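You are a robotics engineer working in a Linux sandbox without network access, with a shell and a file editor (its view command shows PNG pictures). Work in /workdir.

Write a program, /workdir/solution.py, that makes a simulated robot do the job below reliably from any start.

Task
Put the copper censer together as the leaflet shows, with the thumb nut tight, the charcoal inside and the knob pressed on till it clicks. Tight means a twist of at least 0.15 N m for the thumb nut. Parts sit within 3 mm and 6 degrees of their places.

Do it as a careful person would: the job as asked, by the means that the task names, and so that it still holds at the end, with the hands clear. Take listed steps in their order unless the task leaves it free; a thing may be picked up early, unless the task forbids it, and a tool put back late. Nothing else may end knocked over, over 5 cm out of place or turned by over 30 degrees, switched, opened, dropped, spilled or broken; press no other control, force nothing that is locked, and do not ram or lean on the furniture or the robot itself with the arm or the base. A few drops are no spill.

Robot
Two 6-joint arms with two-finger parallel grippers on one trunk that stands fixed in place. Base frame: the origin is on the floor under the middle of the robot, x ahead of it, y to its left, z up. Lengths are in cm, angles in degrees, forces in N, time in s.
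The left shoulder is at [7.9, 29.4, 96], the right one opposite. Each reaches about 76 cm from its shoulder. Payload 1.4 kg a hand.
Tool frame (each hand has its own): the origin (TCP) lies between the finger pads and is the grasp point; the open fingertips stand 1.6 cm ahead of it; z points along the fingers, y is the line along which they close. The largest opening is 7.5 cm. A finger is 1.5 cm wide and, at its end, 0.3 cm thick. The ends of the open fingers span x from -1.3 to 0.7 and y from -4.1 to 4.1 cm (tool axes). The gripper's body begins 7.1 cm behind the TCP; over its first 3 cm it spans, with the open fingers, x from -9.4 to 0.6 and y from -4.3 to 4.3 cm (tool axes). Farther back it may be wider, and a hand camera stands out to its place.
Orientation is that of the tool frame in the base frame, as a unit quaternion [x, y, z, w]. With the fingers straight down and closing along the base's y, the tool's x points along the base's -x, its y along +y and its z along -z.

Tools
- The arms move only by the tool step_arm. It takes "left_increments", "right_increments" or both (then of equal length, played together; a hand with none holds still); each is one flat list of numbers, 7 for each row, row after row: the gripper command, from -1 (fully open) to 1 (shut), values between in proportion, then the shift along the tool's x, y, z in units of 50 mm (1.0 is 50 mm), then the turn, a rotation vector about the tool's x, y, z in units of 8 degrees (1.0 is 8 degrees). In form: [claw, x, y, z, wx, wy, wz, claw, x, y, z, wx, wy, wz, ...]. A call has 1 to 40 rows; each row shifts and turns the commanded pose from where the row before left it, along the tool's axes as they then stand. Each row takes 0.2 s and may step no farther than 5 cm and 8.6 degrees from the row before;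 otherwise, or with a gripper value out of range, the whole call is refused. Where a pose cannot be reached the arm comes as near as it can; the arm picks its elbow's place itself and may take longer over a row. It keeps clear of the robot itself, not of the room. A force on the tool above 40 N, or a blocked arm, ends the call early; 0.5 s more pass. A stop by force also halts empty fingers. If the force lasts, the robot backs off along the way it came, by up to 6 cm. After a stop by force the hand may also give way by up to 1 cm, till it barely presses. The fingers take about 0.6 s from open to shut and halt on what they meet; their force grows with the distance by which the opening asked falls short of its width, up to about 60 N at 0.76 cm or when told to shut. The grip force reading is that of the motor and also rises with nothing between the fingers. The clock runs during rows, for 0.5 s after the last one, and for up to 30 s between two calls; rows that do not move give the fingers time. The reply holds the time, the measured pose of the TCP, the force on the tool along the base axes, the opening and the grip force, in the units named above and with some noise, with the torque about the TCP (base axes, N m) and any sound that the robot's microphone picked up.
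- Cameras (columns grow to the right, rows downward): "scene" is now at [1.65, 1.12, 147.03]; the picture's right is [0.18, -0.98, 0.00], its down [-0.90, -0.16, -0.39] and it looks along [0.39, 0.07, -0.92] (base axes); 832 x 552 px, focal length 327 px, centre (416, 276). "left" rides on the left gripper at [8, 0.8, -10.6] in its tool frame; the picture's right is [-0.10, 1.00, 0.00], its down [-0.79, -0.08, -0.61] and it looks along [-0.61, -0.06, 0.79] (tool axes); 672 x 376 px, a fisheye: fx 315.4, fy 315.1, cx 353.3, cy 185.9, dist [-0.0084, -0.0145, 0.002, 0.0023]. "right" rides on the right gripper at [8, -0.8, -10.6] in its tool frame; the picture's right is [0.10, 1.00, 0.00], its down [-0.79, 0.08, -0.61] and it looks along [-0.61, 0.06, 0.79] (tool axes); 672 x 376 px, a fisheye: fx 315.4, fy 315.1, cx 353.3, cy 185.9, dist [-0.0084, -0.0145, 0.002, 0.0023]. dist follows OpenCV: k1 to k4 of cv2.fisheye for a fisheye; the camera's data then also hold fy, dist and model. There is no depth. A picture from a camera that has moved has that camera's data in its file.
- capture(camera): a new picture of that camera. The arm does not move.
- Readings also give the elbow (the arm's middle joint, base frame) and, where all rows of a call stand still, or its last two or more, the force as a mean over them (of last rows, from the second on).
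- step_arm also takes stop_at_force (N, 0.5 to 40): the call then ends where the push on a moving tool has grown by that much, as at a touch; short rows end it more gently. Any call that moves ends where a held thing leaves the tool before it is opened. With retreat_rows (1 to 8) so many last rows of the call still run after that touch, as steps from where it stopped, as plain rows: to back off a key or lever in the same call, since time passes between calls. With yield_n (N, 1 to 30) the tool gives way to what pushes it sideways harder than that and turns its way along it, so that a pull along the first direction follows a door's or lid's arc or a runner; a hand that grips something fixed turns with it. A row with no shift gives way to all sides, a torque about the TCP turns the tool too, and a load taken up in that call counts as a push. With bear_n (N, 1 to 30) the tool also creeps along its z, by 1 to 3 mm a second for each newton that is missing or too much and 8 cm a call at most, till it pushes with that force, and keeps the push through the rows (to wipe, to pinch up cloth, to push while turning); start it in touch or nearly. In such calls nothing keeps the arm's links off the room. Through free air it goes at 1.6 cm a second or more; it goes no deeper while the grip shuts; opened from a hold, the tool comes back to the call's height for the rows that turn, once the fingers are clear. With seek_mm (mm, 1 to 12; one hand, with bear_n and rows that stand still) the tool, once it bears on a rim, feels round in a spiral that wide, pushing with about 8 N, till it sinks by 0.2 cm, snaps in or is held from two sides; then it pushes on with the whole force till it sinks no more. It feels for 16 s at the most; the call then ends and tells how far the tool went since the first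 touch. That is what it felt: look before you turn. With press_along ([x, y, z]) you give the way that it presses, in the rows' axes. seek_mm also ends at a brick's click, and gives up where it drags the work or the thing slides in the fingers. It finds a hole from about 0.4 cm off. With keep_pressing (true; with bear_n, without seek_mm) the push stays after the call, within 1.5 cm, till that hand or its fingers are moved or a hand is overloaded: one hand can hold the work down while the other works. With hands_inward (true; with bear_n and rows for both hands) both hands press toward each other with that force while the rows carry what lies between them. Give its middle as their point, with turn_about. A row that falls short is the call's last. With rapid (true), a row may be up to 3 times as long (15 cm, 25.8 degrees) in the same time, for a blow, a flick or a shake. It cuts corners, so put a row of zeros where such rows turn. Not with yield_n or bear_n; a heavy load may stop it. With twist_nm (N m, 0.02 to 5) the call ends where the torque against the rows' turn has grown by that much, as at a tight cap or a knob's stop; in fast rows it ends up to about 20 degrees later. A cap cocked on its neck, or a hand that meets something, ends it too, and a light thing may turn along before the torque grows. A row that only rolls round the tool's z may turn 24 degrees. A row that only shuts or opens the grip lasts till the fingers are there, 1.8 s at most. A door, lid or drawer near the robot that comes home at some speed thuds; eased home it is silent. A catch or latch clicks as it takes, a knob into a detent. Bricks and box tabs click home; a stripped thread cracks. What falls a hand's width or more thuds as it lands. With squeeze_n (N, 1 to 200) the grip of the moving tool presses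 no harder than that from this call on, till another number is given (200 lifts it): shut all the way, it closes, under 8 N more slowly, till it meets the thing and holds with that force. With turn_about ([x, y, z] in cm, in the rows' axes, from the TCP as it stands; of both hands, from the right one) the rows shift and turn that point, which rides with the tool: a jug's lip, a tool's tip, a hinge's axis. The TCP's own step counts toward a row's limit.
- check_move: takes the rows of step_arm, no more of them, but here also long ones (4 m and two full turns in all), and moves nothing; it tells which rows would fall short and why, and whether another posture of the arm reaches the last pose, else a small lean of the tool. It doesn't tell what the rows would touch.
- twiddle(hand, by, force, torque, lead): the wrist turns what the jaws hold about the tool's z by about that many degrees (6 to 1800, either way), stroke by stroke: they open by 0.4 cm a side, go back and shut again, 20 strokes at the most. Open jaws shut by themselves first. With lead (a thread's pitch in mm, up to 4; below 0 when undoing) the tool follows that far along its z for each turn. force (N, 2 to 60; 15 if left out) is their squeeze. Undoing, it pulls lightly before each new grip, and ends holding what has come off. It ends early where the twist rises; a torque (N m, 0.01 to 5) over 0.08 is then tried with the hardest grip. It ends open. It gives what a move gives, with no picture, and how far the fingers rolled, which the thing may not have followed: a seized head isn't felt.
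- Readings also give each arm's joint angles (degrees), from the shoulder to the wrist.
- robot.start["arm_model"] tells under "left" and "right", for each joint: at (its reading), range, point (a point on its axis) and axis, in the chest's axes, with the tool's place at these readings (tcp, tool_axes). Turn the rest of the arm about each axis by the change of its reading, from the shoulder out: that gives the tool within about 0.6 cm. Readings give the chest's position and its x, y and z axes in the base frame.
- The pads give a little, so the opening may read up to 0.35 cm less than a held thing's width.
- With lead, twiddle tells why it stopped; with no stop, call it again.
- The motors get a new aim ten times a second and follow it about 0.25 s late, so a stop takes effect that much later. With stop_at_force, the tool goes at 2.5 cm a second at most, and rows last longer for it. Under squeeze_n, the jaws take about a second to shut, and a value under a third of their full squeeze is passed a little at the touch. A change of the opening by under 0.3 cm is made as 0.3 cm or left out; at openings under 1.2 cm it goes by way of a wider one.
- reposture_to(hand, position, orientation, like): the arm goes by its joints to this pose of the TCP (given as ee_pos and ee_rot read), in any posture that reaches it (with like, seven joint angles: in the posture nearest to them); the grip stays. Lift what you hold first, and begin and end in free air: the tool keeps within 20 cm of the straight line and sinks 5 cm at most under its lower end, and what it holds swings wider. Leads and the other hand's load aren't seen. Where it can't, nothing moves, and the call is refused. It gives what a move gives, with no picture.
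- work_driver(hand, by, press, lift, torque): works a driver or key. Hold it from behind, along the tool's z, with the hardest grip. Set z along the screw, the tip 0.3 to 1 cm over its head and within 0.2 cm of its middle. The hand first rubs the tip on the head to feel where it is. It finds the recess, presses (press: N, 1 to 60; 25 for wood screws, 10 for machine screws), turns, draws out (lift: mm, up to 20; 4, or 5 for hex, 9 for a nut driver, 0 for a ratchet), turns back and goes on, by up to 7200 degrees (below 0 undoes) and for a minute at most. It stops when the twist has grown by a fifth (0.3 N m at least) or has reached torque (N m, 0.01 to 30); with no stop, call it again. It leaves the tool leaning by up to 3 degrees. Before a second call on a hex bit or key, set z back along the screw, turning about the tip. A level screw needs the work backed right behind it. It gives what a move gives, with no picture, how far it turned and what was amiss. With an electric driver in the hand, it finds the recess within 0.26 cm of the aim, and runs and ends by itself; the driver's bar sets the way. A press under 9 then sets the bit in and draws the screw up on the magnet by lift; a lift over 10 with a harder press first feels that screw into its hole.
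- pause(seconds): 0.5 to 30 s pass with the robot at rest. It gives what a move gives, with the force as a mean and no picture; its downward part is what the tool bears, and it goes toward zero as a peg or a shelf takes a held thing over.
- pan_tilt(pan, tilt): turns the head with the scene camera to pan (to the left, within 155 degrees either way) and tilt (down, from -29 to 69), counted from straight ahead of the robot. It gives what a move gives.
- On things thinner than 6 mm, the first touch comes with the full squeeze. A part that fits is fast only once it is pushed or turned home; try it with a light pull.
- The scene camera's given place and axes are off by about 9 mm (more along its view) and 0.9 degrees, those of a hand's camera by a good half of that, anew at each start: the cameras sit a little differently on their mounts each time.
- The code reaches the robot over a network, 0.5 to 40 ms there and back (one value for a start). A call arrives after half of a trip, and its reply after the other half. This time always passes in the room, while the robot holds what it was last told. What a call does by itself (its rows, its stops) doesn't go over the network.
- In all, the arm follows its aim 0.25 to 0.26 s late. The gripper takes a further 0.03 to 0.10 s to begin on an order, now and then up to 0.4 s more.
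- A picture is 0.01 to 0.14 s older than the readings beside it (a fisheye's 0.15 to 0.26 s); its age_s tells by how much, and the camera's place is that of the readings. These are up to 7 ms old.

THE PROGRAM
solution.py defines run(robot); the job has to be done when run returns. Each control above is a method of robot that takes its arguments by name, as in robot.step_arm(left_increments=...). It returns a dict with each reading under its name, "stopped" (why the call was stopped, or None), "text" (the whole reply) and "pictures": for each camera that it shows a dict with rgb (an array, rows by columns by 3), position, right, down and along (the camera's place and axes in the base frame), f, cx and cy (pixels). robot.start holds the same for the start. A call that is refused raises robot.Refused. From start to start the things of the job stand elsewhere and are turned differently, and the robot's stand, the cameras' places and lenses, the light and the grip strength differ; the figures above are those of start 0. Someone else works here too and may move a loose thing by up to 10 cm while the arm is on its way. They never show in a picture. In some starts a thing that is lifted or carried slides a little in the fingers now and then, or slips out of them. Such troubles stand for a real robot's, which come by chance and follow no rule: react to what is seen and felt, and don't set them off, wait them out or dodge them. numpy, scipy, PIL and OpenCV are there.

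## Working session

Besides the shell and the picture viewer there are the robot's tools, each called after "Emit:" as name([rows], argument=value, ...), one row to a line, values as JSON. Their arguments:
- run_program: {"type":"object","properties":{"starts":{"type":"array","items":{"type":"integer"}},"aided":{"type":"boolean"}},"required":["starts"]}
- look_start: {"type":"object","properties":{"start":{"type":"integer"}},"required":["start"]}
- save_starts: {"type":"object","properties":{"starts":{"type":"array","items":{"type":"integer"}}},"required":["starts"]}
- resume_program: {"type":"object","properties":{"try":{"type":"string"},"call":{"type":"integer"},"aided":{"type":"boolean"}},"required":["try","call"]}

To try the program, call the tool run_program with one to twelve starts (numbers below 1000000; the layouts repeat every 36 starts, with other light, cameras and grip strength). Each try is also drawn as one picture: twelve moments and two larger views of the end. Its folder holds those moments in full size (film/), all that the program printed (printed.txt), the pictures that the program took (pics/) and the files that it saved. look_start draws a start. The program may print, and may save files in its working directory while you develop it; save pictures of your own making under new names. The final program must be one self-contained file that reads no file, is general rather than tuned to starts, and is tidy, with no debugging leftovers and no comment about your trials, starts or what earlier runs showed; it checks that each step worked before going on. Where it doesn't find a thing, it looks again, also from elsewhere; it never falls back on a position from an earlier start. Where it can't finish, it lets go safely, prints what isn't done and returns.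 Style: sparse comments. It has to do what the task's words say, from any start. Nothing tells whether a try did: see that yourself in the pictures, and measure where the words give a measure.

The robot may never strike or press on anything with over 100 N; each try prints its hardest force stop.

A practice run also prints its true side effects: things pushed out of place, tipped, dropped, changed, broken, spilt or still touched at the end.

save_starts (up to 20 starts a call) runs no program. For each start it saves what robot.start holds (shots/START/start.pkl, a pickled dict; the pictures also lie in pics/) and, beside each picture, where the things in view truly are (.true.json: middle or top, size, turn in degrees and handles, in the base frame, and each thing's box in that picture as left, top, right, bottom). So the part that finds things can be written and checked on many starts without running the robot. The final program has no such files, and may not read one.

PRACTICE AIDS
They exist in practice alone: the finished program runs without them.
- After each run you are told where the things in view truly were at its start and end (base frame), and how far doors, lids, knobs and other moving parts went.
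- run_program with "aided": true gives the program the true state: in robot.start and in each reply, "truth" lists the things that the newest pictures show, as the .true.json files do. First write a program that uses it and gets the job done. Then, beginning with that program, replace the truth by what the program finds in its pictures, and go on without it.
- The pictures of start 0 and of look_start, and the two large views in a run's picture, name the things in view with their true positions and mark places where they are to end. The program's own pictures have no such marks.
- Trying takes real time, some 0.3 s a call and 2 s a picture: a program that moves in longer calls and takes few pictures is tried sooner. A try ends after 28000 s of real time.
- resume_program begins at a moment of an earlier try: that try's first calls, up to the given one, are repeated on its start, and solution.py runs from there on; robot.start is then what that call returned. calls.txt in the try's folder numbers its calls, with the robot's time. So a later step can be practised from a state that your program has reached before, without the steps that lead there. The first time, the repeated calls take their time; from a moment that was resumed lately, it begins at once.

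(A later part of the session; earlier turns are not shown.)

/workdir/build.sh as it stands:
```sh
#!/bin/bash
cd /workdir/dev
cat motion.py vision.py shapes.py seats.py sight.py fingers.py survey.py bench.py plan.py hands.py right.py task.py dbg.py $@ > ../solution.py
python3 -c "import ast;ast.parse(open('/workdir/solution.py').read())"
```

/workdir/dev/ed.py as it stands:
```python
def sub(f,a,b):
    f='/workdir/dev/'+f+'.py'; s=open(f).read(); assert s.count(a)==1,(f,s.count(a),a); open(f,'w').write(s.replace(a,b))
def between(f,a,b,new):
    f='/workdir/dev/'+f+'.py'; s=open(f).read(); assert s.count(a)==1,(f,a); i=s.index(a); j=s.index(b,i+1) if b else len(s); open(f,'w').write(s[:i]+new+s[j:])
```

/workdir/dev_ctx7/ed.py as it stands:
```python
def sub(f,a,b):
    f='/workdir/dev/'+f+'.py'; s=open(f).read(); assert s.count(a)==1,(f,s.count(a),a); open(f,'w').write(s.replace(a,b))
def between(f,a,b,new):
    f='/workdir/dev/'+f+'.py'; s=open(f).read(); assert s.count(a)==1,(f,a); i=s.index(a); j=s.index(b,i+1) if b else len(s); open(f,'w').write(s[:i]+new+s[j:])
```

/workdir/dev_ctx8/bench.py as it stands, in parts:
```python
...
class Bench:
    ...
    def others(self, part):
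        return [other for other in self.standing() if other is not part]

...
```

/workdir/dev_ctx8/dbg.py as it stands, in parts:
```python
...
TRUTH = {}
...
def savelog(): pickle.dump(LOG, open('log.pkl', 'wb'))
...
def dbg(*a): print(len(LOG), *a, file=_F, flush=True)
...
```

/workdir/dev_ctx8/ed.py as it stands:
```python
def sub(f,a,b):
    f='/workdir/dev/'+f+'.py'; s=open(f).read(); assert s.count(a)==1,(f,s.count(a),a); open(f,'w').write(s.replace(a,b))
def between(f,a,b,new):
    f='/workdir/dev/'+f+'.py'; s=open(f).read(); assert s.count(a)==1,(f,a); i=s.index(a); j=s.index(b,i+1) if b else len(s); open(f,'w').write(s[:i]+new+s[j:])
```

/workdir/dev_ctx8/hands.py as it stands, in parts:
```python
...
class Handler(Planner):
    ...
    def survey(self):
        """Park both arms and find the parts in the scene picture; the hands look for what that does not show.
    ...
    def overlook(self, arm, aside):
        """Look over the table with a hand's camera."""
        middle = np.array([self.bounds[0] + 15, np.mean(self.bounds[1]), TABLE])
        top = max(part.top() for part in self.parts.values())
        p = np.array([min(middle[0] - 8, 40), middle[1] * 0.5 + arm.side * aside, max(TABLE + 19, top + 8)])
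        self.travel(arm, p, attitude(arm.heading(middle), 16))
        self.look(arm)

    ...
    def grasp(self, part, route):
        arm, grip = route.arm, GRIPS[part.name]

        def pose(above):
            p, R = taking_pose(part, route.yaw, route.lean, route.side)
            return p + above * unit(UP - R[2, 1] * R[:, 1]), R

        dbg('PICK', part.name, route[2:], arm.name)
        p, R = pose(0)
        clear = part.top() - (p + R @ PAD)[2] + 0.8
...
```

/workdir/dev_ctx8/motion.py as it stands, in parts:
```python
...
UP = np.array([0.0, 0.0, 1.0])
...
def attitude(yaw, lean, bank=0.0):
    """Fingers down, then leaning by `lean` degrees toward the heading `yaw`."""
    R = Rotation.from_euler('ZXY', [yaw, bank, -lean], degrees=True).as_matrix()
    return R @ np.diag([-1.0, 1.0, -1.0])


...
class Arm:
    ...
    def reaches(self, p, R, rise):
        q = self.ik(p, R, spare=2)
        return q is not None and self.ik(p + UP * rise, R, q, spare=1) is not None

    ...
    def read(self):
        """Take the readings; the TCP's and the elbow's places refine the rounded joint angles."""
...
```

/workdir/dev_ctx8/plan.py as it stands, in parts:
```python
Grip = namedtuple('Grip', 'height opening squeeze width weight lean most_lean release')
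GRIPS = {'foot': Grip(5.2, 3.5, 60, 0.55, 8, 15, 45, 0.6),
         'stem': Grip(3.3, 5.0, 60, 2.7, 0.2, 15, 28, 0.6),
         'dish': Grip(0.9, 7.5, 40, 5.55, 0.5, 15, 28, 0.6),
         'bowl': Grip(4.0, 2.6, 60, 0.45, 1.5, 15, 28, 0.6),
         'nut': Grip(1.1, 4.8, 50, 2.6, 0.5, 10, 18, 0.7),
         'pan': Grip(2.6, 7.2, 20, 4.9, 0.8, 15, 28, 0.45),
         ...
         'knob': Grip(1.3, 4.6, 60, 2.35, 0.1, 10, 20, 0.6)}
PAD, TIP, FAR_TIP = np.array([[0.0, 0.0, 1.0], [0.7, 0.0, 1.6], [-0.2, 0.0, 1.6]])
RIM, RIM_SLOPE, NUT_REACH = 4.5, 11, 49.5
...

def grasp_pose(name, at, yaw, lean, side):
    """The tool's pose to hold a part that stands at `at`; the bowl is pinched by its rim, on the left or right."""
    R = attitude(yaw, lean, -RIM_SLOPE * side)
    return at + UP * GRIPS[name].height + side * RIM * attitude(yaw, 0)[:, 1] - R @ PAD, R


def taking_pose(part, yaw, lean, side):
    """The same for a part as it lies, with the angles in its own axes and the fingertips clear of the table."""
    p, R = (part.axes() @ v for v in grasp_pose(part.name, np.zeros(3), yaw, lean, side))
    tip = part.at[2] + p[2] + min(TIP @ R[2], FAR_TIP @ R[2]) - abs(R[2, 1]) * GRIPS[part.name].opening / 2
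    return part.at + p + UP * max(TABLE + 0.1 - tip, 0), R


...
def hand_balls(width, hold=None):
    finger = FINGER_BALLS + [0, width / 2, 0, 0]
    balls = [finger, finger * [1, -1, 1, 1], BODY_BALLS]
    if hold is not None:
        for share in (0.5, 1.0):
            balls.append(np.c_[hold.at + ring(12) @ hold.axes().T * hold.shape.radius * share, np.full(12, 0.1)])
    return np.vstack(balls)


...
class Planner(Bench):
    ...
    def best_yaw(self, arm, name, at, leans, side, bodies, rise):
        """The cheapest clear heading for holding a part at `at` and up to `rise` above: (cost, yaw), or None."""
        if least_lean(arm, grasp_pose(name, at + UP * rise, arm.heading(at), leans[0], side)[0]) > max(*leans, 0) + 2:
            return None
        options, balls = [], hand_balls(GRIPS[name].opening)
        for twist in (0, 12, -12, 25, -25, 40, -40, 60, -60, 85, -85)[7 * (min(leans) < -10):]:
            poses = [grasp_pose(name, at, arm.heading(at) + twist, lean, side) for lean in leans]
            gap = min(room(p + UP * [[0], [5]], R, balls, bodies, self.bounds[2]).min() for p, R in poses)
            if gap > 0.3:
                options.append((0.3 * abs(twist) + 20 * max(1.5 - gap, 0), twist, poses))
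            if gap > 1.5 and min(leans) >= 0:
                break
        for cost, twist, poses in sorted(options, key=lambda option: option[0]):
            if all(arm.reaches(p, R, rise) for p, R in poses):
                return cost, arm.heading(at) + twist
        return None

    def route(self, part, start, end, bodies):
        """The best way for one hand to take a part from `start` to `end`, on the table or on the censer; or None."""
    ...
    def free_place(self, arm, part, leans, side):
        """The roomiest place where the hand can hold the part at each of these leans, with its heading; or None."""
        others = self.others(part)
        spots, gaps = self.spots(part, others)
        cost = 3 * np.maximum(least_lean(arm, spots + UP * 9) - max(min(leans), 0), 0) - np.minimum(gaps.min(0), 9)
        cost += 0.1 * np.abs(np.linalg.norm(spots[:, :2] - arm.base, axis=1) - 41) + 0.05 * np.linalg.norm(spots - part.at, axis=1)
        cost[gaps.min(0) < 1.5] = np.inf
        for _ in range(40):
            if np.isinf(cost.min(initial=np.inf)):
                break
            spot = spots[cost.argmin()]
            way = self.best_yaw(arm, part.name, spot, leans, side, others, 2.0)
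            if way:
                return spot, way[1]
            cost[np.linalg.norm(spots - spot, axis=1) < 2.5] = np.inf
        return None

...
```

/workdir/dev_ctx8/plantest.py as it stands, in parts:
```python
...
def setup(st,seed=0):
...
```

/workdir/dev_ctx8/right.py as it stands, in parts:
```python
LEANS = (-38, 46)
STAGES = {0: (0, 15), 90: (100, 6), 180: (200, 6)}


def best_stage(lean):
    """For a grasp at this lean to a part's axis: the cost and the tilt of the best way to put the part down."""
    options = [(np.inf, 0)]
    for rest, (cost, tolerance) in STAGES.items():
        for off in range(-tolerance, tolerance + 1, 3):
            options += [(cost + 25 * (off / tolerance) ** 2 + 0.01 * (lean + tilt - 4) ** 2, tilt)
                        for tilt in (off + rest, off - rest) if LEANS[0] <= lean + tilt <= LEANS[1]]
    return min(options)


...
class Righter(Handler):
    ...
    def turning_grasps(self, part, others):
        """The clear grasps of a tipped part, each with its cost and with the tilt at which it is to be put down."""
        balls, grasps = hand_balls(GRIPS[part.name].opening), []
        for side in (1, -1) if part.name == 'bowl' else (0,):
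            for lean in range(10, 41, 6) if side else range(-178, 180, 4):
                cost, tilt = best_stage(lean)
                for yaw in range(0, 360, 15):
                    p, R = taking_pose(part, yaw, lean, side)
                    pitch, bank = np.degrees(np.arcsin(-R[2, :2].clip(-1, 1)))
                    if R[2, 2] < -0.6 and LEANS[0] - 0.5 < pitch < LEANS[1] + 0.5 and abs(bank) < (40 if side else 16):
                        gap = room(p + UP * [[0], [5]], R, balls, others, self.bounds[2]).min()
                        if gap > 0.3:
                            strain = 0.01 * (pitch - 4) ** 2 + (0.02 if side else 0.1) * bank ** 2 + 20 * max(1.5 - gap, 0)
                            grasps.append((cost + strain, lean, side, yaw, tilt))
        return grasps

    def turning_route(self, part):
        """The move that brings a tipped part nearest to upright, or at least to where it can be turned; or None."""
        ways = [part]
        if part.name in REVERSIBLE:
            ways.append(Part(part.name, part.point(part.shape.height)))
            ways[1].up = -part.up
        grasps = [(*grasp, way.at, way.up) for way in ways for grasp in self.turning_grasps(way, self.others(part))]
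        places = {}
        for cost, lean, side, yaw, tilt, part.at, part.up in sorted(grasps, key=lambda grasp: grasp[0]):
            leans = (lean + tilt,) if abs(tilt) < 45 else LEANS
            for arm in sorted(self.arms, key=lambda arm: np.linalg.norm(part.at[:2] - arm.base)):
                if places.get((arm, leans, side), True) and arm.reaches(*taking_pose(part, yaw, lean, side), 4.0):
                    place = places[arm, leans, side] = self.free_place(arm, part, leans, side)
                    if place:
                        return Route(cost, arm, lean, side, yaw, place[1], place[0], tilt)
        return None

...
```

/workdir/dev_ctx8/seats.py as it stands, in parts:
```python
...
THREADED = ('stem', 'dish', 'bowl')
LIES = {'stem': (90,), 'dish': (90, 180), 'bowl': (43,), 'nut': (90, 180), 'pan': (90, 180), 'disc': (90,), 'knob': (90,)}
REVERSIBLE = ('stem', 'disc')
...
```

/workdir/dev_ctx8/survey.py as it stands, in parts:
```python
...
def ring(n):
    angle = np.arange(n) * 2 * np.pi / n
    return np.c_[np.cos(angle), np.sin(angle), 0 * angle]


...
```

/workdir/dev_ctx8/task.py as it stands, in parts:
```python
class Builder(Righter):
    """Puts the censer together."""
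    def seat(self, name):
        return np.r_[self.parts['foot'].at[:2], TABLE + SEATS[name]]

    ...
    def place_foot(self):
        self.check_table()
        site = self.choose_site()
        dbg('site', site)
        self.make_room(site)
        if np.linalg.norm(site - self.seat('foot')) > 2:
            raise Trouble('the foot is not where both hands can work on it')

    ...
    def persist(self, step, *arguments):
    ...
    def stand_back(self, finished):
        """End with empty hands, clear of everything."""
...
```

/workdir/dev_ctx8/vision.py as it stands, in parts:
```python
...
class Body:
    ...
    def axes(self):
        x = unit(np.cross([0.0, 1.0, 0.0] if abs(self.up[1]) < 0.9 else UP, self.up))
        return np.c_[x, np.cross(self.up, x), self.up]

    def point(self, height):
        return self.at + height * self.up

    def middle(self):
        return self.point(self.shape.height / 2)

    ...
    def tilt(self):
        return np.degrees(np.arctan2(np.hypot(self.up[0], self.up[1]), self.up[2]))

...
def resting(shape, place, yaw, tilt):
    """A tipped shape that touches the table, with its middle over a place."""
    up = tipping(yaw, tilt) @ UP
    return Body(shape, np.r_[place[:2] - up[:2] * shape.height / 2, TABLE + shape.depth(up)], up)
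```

```bash
cd /workdir && cat > /tmp/e.py <<'EOF'
exec(open('/workdir/dev/ed.py').read())
sub('plan', "PAD, TIP, FAR_TIP =", "BOSS = Grip(0.25, 5.6, 60, 3.1, 1.5, 15, 28, 0.6)\nPAD, TIP, FAR_TIP =")
sub('plan', '''def grasp_pose(name, at, yaw, lean, side):
    """The tool's pose to hold a part that stands at `at`; the bowl is pinched by its rim, on the left or right."""
    R = attitude(yaw, lean, -RIM_SLOPE * side)
    return at + UP * GRIPS[name].height +''', '''def grip_of(name, side):
    """The bowl is pinched by its rim, on the left or right side; upside down, it is taken by the boss under it."""
    return BOSS if name == 'bowl' and not side else GRIPS[name]


def grasp_pose(name, at, yaw, lean, side):
    """The tool's pose to hold a part that stands at `at`."""
    R = attitude(yaw, lean, -RIM_SLOPE * side)
    return at + UP * grip_of(name, side).height +''')
sub('plan', "abs(R[2, 1]) * GRIPS[part.name].opening / 2", "abs(R[2, 1]) * grip_of(part.name, side).opening / 2")
sub('plan', "options, balls = [], hand_balls(GRIPS[name].opening)", "options, balls = [], hand_balls(grip_of(name, side).opening)")
sub('plan', '''        for share in (0.5, 1.0):
            balls.append(np.c_[hold.at + ring(12) @ hold.axes().T * hold.shape.radius * share, np.full(12, 0.1)])''',
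'''        circle = ring(12) @ hold.axes().T * hold.shape.radius
        circles = [hold.at + circle / 2, hold.at + circle] + [hold.point(hold.shape.height) + circle] * hold.shape.solid
        balls += [np.c_[points, np.full(12, 0.1)] for points in circles]''')
sub('hands', "arm, grip = route.arm, GRIPS[part.name]", "arm, grip = route.arm, grip_of(part.name, route.side)")
sub('seats', "'bowl': (43,)", "'bowl': (43, 180)")
sub('right', '''def best_stage(lean):''', '''def best_stage(lean, stages):''')
sub('right', "in STAGES.items():", "in stages.items():")
sub('right', "STAGES = {0: (0, 15), 90: (100, 6), 180: (200, 6)}\n", "STAGES = {0: (0, 15), 90: (100, 6), 180: (200, 6)}\nBOSS_STAGES = {98: (100, 9), 180: (200, 6)}\n")
between('right', "        balls, grasps = hand_balls(GRIPS[part.name].opening), []", "                for yaw in range(0, 360, 15):", '''        holds, grasps = [(0, lean, STAGES) for lean in range(-178, 180, 4)], []
        if part.name == 'bowl':
            holds = [(0, lean, BOSS_STAGES) for _, lean, _ in holds if abs(lean) > 135]
            holds += [(side, lean, STAGES) for side in (1, -1) for lean in range(10, 41, 6)]
        for side, lean, stages in holds:
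            (cost, tilt), balls = best_stage(lean, stages), hand_balls(grip_of(part.name, side).opening)
''')
s=open('/workdir/dev/right.py').read()
i=s.index("                for yaw in range(0, 360, 15):"); j=s.index("        return grasps")
s=s[:i]+''.join(l[4:] for l in s[i:j].splitlines(True))+s[j:]
open('/workdir/dev/right.py','w').write(s)
EOF
python3 /tmp/e.py && sed -n 50,75p dev/right.py && cat > dev/t30.py <<'EOF'
exec(open('/workdir/dev/plantest.py').read().split("if __name__")[0])
def two(job):
    st,seed=job; B,fr,lf=setup(st,seed); rng=B.rng; out=[]
    B.place_foot(); site=B.seat('foot')
    for n in ('stem','dish'):
        p=B.parts[n]; p.fitted=True; p.at=B.seat(n)
    p=B.parts['bowl']; at0=p.at.copy()
    for _ in range(300):
        at=at0+np.r_[rng.normal(0,12,2),0]
        if B.bounds[2][0]-5>at[0]>fr+p.shape.radius and min(np.linalg.norm(at[:2]-a.base) for a in B.arms)<64 and abs(at[1])<38 and all(np.linalg.norm((o.at-at)[:2])>o.shape.radius+p.shape.radius+.3 for o in B.others(p)): break
    b=resting(p.shape,at,0,180); p.at,p.up=b.at,b.up; t=time.time(); s=f'@{min(np.linalg.norm(at[:2]-a.base) for a in B.arms):.0f}'
    for k in range(6):
        if p.tilt()<1: break
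        r=B.turning_route(p)
        if not r: s+=' FAIL'; break
        s+=f' {r.arm.name[0]}{r.side}:{r.lean}>{r.lean+r.tilt}({r.tilt})'
        tl=abs(r.tilt); tl=np.sign(r.tilt)*(0 if tl<20 else 43 if tl<112 else 180)
        b=resting(p.shape,r.end,r.end_yaw+rng.normal(0,20),tl); p.at,p.up=b.at,b.up
    else: s+=' LOOP'
    return f'{st}.{seed} {s} {time.time()-t:.0f}s'
if __name__=='__main__':
    for r in Pool(2).imap(two,[(st,int(sys.argv[1])) for st in [int(a) for a in sys.argv[2:]] or range(36)]): print(r,flush=True)
EOF
timeout 550 python3 dev/t30.py 1
```

```text
        fits = self.lies_seen(arm, part)
        if not fits or fits[0][0] < 0.45:
            part.missed = True
            raise Trouble(f'the {NAMES[part.name]} is not where it was')
        part.at, part.up, part.doubt, part.missed = fits[0][1].at, fits[0][1].up, 0.5, False

    def turning_grasps(self, part, others):
        """The clear grasps of a tipped part, each with its cost and with the tilt at which it is to be put down."""
        holds, grasps = [(0, lean, STAGES) for lean in range(-178, 180, 4)], []
        if part.name == 'bowl':
            holds = [(0, lean, BOSS_STAGES) for _, lean, _ in holds if abs(lean) > 135]
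            holds += [(side, lean, STAGES) for side in (1, -1) for lean in range(10, 41, 6)]
        for side, lean, stages in holds:
            (cost, tilt), balls = best_stage(lean, stages), hand_balls(grip_of(part.name, side).opening)
            for yaw in range(0, 360, 15):
                p, R = taking_pose(part, yaw, lean, side)
                pitch, bank = np.degrees(np.arcsin(-R[2, :2].clip(-1, 1)))
                if R[2, 2] < -0.6 and LEANS[0] - 0.5 < pitch < LEANS[1] + 0.5 and abs(bank) < (40 if side else 16):
                    gap = room(p + UP * [[0], [5]], R, balls, others, self.bounds[2]).min()
                    if gap > 0.3:
                        strain = 0.01 * (pitch - 4) ** 2 + (0.02 if side else 0.1) * bank ** 2 + 20 * max(1.5 - gap, 0)
                        grasps.append((cost + strain, lean, side, yaw, tilt))
        return grasps

    def turning_route(self, part):
        """The move that brings a tipped part nearest to upright, or at least to where it can be turned; or None."""
0.1 @43 l0:142>44(-98) l-1:28>25(-3) 1s
1.1 @34 l0:142>44(-98) l1:28>25(-3) 1s
2.1 @47 l0:142>44(-98) l1:28>25(-3) 1s
3.1 @50 r0:142>44(-98) r1:28>25(-3) 0s
4.1 @46 l0:142>44(-98) l-1:28>25(-3) 1s
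5.1 @53 l0:142>44(-98) l1:28>25(-3) 1s
6.1 @53 l0:142>44(-98) l-1:28>25(-3) 1s
7.1 @63 FAIL 2s
8.1 @47 l0:142>44(-98) l-1:28>25(-3) 1s
9.1 @28 l0:142>44(-98) l1:28>25(-3) 1s
10.1 @54 l0:142>44(-98) l-1:28>25(-3) 1s
11.1 @51 r0:142>44(-98) r-1:28>25(-3) 1s
12.1 @44 l0:142>44(-98) l1:28>25(-3) 1s
13.1 @48 l0:142>44(-98) l-1:28>25(-3) 1s
14.1 @46 l0:142>44(-98) l-1:28>25(-3) 1s
15.1 @46 l0:142>44(-98) l-1:22>22(0) 1s
16.1 @57 l0:142>44(-98) l1:28>25(-3) 1s
17.1 @37 l0:142>44(-98) l-1:28>25(-3) 0s
18.1 @45 l0:142>44(-98) l-1:28>25(-3) 1s
19.1 @40 l0:142>44(-98) l1:28>25(-3) 1s
20.1 @52 l0:142>44(-98) l-1:28>25(-3) 1s
21.1 @52 l0:142>44(-98) l-1:28>25(-3) 0s
22.1 @43 l0:142>44(-98) l1:28>25(-3) 0s
23.1 @46 l0:142>44(-98) l-1:28>25(-3) 1s
24.1 @62 FAIL 3s
25.1 @26 l0:142>44(-98) l-1:28>25(-3) 0s
26.1 @60 l0:-138>-37(101) l-1:28>25(-3) 1s
27.1 @31 l0:142>44(-98) l-1:28>25(-3) 1s
28.1 @50 FAIL 3s
29.1 @44 l0:142>44(-98) l1:28>25(-3) 1s
30.1 @47 l0:142>44(-98) l-1:34>31(-3) 0s
31.1 @56 FAIL 3s
32.1 @41 l0:142>44(-98) l1:28>25(-3) 0s
33.1 @51 l0:142>44(-98) l1:28>25(-3) 1s
34.1 @52 l0:142>44(-98) l-1:28>25(-3) 0s
35.1 @33 l0:142>44(-98) l1:28>25(-3) 0s
```

```bash
cd /workdir && cat > dev/t31.py <<'EOF'
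exec(open('/workdir/dev/t30.py').read().split("if __name__")[0])
o=Sim.turning_route
def tr(self,part):
    g=self.turning_grasps(part,self.others(part))
    print('at',part.middle().round(1),'leaflet',np.round(self.bounds[2]),'grasps',len(g), [(q.name,q.at[:2].round()) for q in self.others(part)])
    for a in self.arms:
        ok=[x for x in g if a.reaches(*taking_pose(part,x[3],x[1],x[2]),4.0)]
        print(a.name,len(ok),sorted(set((x[1],x[4]) for x in ok)), self.free_place(a,part,LEANS,0))
    return o(self,part)
Sim.turning_route=tr
for st in (7,24,28,31): print(two((st,1)))
EOF
python3 dev/t31.py
```

```text
Traceback (most recent call last):
  File "/workdir/dev/t31.py", line 1, in <module>
    exec(open('/workdir/dev/t30.py').read().split("if __name__")[0])
    ~~~~^^^^^^^^^^^^^^^^^^^^^^^^^^^^^^^^^^^^^^^^^^^^^^^^^^^^^^^^^^^^
  File "<string>", line 1
    exec(open('/workdir/dev/plantest.py').read().split("
                                                       ^
SyntaxError: unterminated string literal (detected at line 1)
```

```bash
cd /workdir && sed -i '1s/.*/exec(open("\/workdir\/dev\/t30.py").read().rsplit("if __name__",1)[0])/' dev/t31.py && python3 dev/t31.py
```

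```text
at [66.4 10.9 76.5] leaflet [ 72. -25.  25.] grasps 353 [('foot', array([ 50., -32.])), ('stem', array([ 50., -32.])), ('dish', array([ 50., -32.])), ('nut', array([49., 10.])), ('pan', array([66., -5.])), ('disc', array([ 56., -17.])), ('lid', array([49., -6.])), ('knob', array([57., 15.]))]
left 5 [(-142, 104), (-138, 101)] None
right 0 [] None
7.1 @63 FAIL 6s
at [65.4 12.4 76.5] leaflet [ 72. -25.  25.] grasps 378 [('foot', array([46.,  7.])), ('stem', array([46.,  7.])), ('dish', array([46.,  7.])), ('nut', array([60.,  0.])), ('pan', array([ 44., -26.])), ('disc', array([ 67., -35.])), ('lid', array([ 59., -23.])), ('knob', array([44., 19.]))]
left 14 [(-146, 180), (-142, 104), (-138, 101)] None
right 0 [] (array([ 47.82, -14.49,  74.  ]), np.float64(105.35355141572674))
24.1 @62 FAIL 7s
at [55.8 26.6 76.5] leaflet [ 68. -25.  25.] grasps 497 [('foot', array([46.,  5.])), ('stem', array([46.,  5.])), ('dish', array([46.,  5.])), ('nut', array([48., 15.])), ('pan', array([63.,  1.])), ('disc', array([ 55., -11.])), ('lid', array([ 48., -22.])), ('knob', array([62.,  8.]))]
left 188 [(-178, 180), (-174, 180), (-170, 180), (-166, 180), (-162, 180), (-158, 180), (-154, 180), (-150, 180), (-146, 180), (-142, 104), (-138, 101), (142, -98), (146, -101), (150, -104), (154, -180), (158, -180), (162, -180), (166, -180), (170, -180), (174, -180), (178, -180)] None
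right 0 [] None
28.1 @50 FAIL 8s
at [60.9 20.8 76.5] leaflet [ 75. -25.  25.] grasps 457 [('foot', array([49., 16.])), ('stem', array([49., 16.])), ('dish', array([49., 16.])), ('nut', array([48., -6.])), ('pan', array([ 46., -17.])), ('disc', array([ 55., -18.])), ('lid', array([67., -8.])), ('knob', array([66.,  7.]))]
left 39 [(-158, 180), (-154, 180), (-150, 180), (-146, 180), (-142, 104), (-138, 101), (142, -98), (146, -101), (150, -104), (154, -180), (158, -180), (162, -180)] None
right 0 [] None
31.1 @56 FAIL 8s
```

```bash
cd /workdir && cat > /tmp/e.py <<'EOF'
exec(open('/workdir/dev/ed.py').read())
sub('right', "            leans = (lean + tilt,) if abs(tilt) < 45 else LEANS\n", "            leans = (lean + tilt,) if abs(tilt) < 45 else (lean + tilt, 15) if part.name == 'bowl' else LEANS\n")
sub('plan', "            way = self.best_yaw(arm, part.name, spot, leans, side, others, 2.0)", "            way = self.best_yaw(arm, part.name, spot + UP * raised, leans, side, others, 2.0)")
sub('plan', """        others = self.others(part)
        spots, gaps = self.spots(part, others)
        cost = 3 *""", """        others, raised = self.others(part), RIM * (grip_of(part.name, side) is BOSS)
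        spots, gaps = self.spots(part, others)
        cost = 3 *""")
EOF
python3 /tmp/e.py && timeout 280 python3 dev/t30.py 1 | grep -v "l0:142>44(-98) l-\?1:28>25(-3) [0-9]s";  timeout 280 python3 dev/t30.py 2 | grep -v "l0:142>44(-98) l-\?1:28>25(-3) [0-9]s"
```

```text
1.1 @34 l0:142>44(-98) l-1:40>37(-3) 1s
2.1 @47 l0:142>44(-98) l-1:34>31(-3) 1s
3.1 @50 r0:142>44(-98) r-1:34>31(-3) 1s
5.1 @53 r0:142>44(-98) l1:34>31(-3) 1s
6.1 @53 l0:142>44(-98) l-1:40>37(-3) 1s
7.1 @63 FAIL 4s
8.1 @47 r0:142>44(-98) l1:28>25(-3) 1s
9.1 @28 l0:142>44(-98) l-1:34>31(-3) 1s
10.1 @54 l0:142>44(-98) l1:34>31(-3) 1s
11.1 @51 l0:142>44(-98) r-1:40>37(-3) 1s
15.1 @46 l0:142>44(-98) FAIL 2s
16.1 @57 l0:142>44(-98) r-1:28>25(-3) 1s
18.1 @45 l0:142>44(-98) l1:34>31(-3) 1s
20.1 @52 l0:142>44(-98) l1:34>31(-3) 1s
22.1 @43 l0:142>44(-98) r1:28>25(-3) 0s
24.1 @62 l0:-138>-37(101) l1:28>25(-3) 1s
26.1 @60 l0:-138>-37(101) l-1:28>25(-3) 1s
27.1 @31 l0:142>44(-98) FAIL 2s
28.1 @50 l0:142>44(-98) FAIL 2s
29.1 @44 l0:142>44(-98) l-1:40>37(-3) 1s
30.1 @47 l0:142>44(-98) FAIL 2s
31.1 @56 l0:142>44(-98) FAIL 2s
33.1 @51 l0:142>44(-98) FAIL 2s
34.1 @52 l0:142>44(-98) FAIL 2s
1.2 @43 l0:142>44(-98) l1:40>37(-3) 1s
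2.2 @41 l0:142>44(-98) l-1:34>31(-3) 1s
3.2 @46 r0:142>44(-98) r-1:28>25(-3) 0s
5.2 @52 l0:142>44(-98) FAIL 2s
6.2 @53 l0:142>44(-98) l1:34>31(-3) 1s
7.2 @60 FAIL 5s
8.2 @54 l0:142>44(-98) FAIL 2s
12.2 @36 l0:142>44(-98) l-1:34>31(-3) 1s
15.2 @49 l0:142>44(-98) FAIL 2s
16.2 @57 r0:-138>-37(101) r-1:28>25(-3) 1s
18.2 @51 l0:142>44(-98) l-1:40>37(-3) 1s
19.2 @45 l0:142>44(-98) l1:34>31(-3) 1s
20.2 @46 l0:142>44(-98) FAIL 2s
24.2 @58 l0:-138>-37(101) l1:28>25(-3) 1s
26.2 @63 l0:-138>-37(101) l1:22>22(0) 1s
27.2 @48 l0:142>44(-98) FAIL 2s
28.2 @55 l0:142>44(-98) FAIL 2s
29.2 @45 l0:142>44(-98) l1:40>37(-3) 1s
30.2 @54 l0:142>44(-98) r-1:28>25(-3) 1s
31.2 @60 l0:-138>-37(101) l1:28>25(-3) 1s
32.2 @54 r0:142>44(-98) r1:28>25(-3) 0s
33.2 @56 l0:142>44(-98) r-1:28>25(-3) 1s
34.2 @54 r0:142>44(-98) FAIL 1s
```

```bash
cd /workdir && cat > /tmp/e.py <<'EOF'
exec(open('/workdir/dev/ed.py').read())
sub('right', "            leans = (lean + tilt,) if abs(tilt) < 45 else (lean + tilt, 15) if part.name == 'bowl' else LEANS\n",
"""            leans = (lean + tilt,)
            if abs(tilt) > 45:
                leans = (lean + tilt, 20 * np.sign(tilt)) if part.name == 'bowl' else LEANS
""")
EOF
python3 /tmp/e.py && timeout 280 python3 dev/t30.py 1 | grep FAIL;  timeout 280 python3 dev/t30.py 2 | grep FAIL
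```

```text
7.1 @63 FAIL 4s
```

```bash
cd /workdir && cat > dev/x6.py <<'EOF'

def run(robot):
    B = Builder(robot)
    try:
        for n in ('stem', 'dish'):
            B.parts[n].fitted = True; B.parts[n].at = B.seat(n)
        B.survey()
        dbg('BOWL', TRUTH['bowl'])
        if TRUTH['bowl']['tilt'] < 170: print('not upside down', TRUTH['bowl']['tilt']); return
        B.parts['bowl'].lost = True
        for arm in B.arms: B.overlook(arm, 9)
        B.parts['bowl'].lost = True
        B.persist(B.recover)
        B.persist(B.fit, 'bowl', B.thread)
        B.stand_back(True)
    except Trouble as e: print('TROUBLE', e); dbg('TROUBLE', e)
    finally: savelog()
EOF
./build.sh x6.py; sed -n 178,190p runs/037_start257/calls.txt | cut -c1-150
```

```text
178 323.4 s pause
179 323.4 s capture
180 328.9 s step_arm
181 330.2 s step_arm
182 331.8 s step_arm
183 333.0 s step_arm
184 334.5 s step_arm
185 339.9 s step_arm
186 340.9 s pan_tilt
187 341.0 s capture
188 350.4 s step_arm
189 351.5 s pause
190 351.5 s capture
```

Emit:
resume_program(try="037_start257", call=187, aided=true)

```text
start 257: the program ran to its end; ended at 750 s after 212 calls; force stops 0; side effects: none; picture: runs/038_start257/film.png
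truly, at the start (base frame, cm): onyx censer foot middle [52.0, -3.7, 78.7], turned -25.0 degrees; turned stem middle [53.7, 12.3, 76.0], turned 73.0 degrees; brass ash dish middle [37.8, 16.8, 74.6], turned 8.0 degrees; copper bowl middle [57.0, 22.9, 76.5], turned -151.0 degrees; iron fire pan middle [56.6, -31.0, 75.6], turned 55.0 degrees; charcoal disc middle [40.7, -32.7, 74.6], turned -111.0 degrees; pierced lid middle [46.1, -21.3, 77.2], turned -88.0 degrees; thumb nut middle [35.4, -3.4, 74.7], turned -102.0 degrees; wooden knob middle [36.0, 8.6, 75.2], turned -144.0 degrees; leaflet middle [72.0, -8.4, 87.3], turned -90.0 degrees
truly, at the end (base frame, cm): 
TROUBLE the bowl is not where it was
```

```bash
cd /workdir && head -50 runs/038_start257/dbg.txt | cut -c1-220; ls runs/038_start257/ | head -30 | tr '\n' ' '
```

```text
2 found foot 0.97 [40.68 -3.13 74.  ] 0 [0.78 0.17]
2 found lid 0.96 [ 46.94 -22.35  74.  ] 0 [1.24 0.35]
2 found bowl 0.99 [ 54.57 -15.86  74.  ] 0 [-1.53  1.14]
2 found pan 1.0 [ 57.9  -31.28  74.  ] 0 [ 1.3  -0.28]
2 found disc 1.0 [ 42.06 -32.5   74.  ] 0 [1.36 0.2 ]
2 found nut 0.93 [ 36.44 -26.    74.  ] 0 [0.84 0.3 ]
2 found knob 0.97 [37.05  8.9  74.  ] 0 [1.05 0.3 ]
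2 BOWL {'name': 'copper bowl', 'centre': [56.1, -17.0, 76.5], 'size': [9.7, 9.7, 5.0], 'yaw': -119.0, 'tilt': 180, 'foot_top_z': [74.0, 79.0]}
2 travel left [40.  3. 93.] z 93.0 margin 5.3 30
3    at [ 0.76  0.62 -1.15] [1.1  0.25 1.18] sag [ 0.68 -1.14 -0.    0.53 -0.52 -0.01]
5    search dish 0.98 [-0.26 -0.92  0.55] 4.5
5    search nut 0.88 [ 1.52 -2.7  -0.03] 4.5
5    search lid 0.59 [ 0.44 -0.55  1.07] 4.5
5    search knob None [0. 0. 0.] 4.5
5    fit [ 0.02  0.25 -0.31] [ 1.01  1.88 -0.49] dish:0.86 nut:0.88 lid:0.98
5 LOOK left p [40.78  3.86 91.55] shift [ 0.02  0.25 -0.31] twist [ 2.12 -0.46 -0.39] foot[ 0.12 -0.51] stem[ 0.22 -0.51] dish[ 0.22 -0.51] nut[ 1.38 -0.61] lid[ 1.17 -0.19] 
5 travel left [ 20.  50. 100.] z 91.5494140364991 margin 5.8 23
6    at [-0.15 -0.47  0.21] [ 1.19 -0.47  0.51] sag [ 0.25  0.35 -0.89  0.79 -0.52 -0.7 ]
6 travel right [ 40. -15.  93.] z 93.0 margin 4.2 27
7    at [ 0.16 -0.53 -0.57] [-0.5   0.45  0.39] sag [ 0.51 -0.44 -0.3   0.31  0.    0.84]
10    search dish 0.98 [-1.42 -0.43 -0.9 ] 4.3
10    search nut None [0. 0. 0.] 4.2
10    search pan 1.0 [-1.96 -2.43 -3.8 ] 4.5
10    search disc None [0. 0. 0.] 4.5
10    search lid 0.8 [-3.43 -0.97 -0.4 ] 4.4
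10    search knob 0.99 [-2.09  0.72 -2.69] 4.5
10    fit [0.55 0.4  0.63] [ 1.34 -6.19  2.77] dish:0.84 pan:1.00 lid:0.89 knob:1.00
10 LOOK right p [ 40.77 -15.09  93.11] shift [0.55 0.4  0.63] twist [-6.23  0.42 -2.99] foot[ 0.24 -0.51] stem[ 0.34 -0.51] dish[ 0.34 -0.51] pan[ 0.98 -0.13] lid[ 0.79 -0.4 ] knob[ 0.02 -0.67] 
14 travel right [ 20. -50. 100.] z 93.11803840787778 margin 6.4 20
15    at [0.35 0.02 0.07] [ 0.15 -0.79 -1.97] sag [ 0.36 -0.49 -0.14  0.43  0.    0.6 ]
17    still foot 0.964702308177948
17    still nut 0.8349438309669495
17    still pan 1.0
17    still disc 1.0
17    still lid 0.9534633755683899
17    still knob 0.9800782799720764
17 found bowl 1.0 [ 57.45 -16.73  78.96] 180 [1.35 0.27]
17 travel right [ 57.45 -16.73  83.96] z 83.96000000000001 margin 2.7 31
18    at [ 0.07 -0.16 -0.05] [-0.82  0.15  0.85] sag [ 0.33 -1.14  1.07 -0.36  0.    0.6 ]
20    search pan 1.0 [0.44 0.25 0.13] 1.7
20    fit [-0.16 -0.11 -0.24] [ 0.41  0.25 -0.74] pan:1.00
20 LOOK right p [ 57.38 -16.98  83.67] shift [0.39 0.29 0.39] twist [-6.09  0.14 -2.16] pan[1.25 0.11] 
20    LIES bowl 0.30:180/-0 0.23:43/-57 0.23:0/-180 0.18:43/-57 0.16:43/96 180
20 RETRY the bowl is not where it was
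24 travel right [ 20. -50. 100.] z 83.65303838424181 margin 0.6 20
25    at [-0.09  0.29 -0.24] [-0.28 -0.25 -0.2 ] sag [ 0.22 -0.43  0.05  0.21  0.    0.52]
27    still foot 0.9646255373954773
27    still bowl 0.981199324131012
27    still nut 0.8374783396720886
27    still pan 1.0
calls.txt dbg.txt film film.png log.pkl look005.jpg look010.jpg look020.jpg look030.jpg look040.jpg look050.jpg look061.jpg look071.jpg look081.jpg look084.jpg look087.jpg look090.jpg look095.jpg look098.jpg look103.jpg look112.jpg look115.jpg look119.jpg look122.jpg look131.jpg look134.jpg look138.jpg look146.jpg look149.jpg look152.jpg 
```

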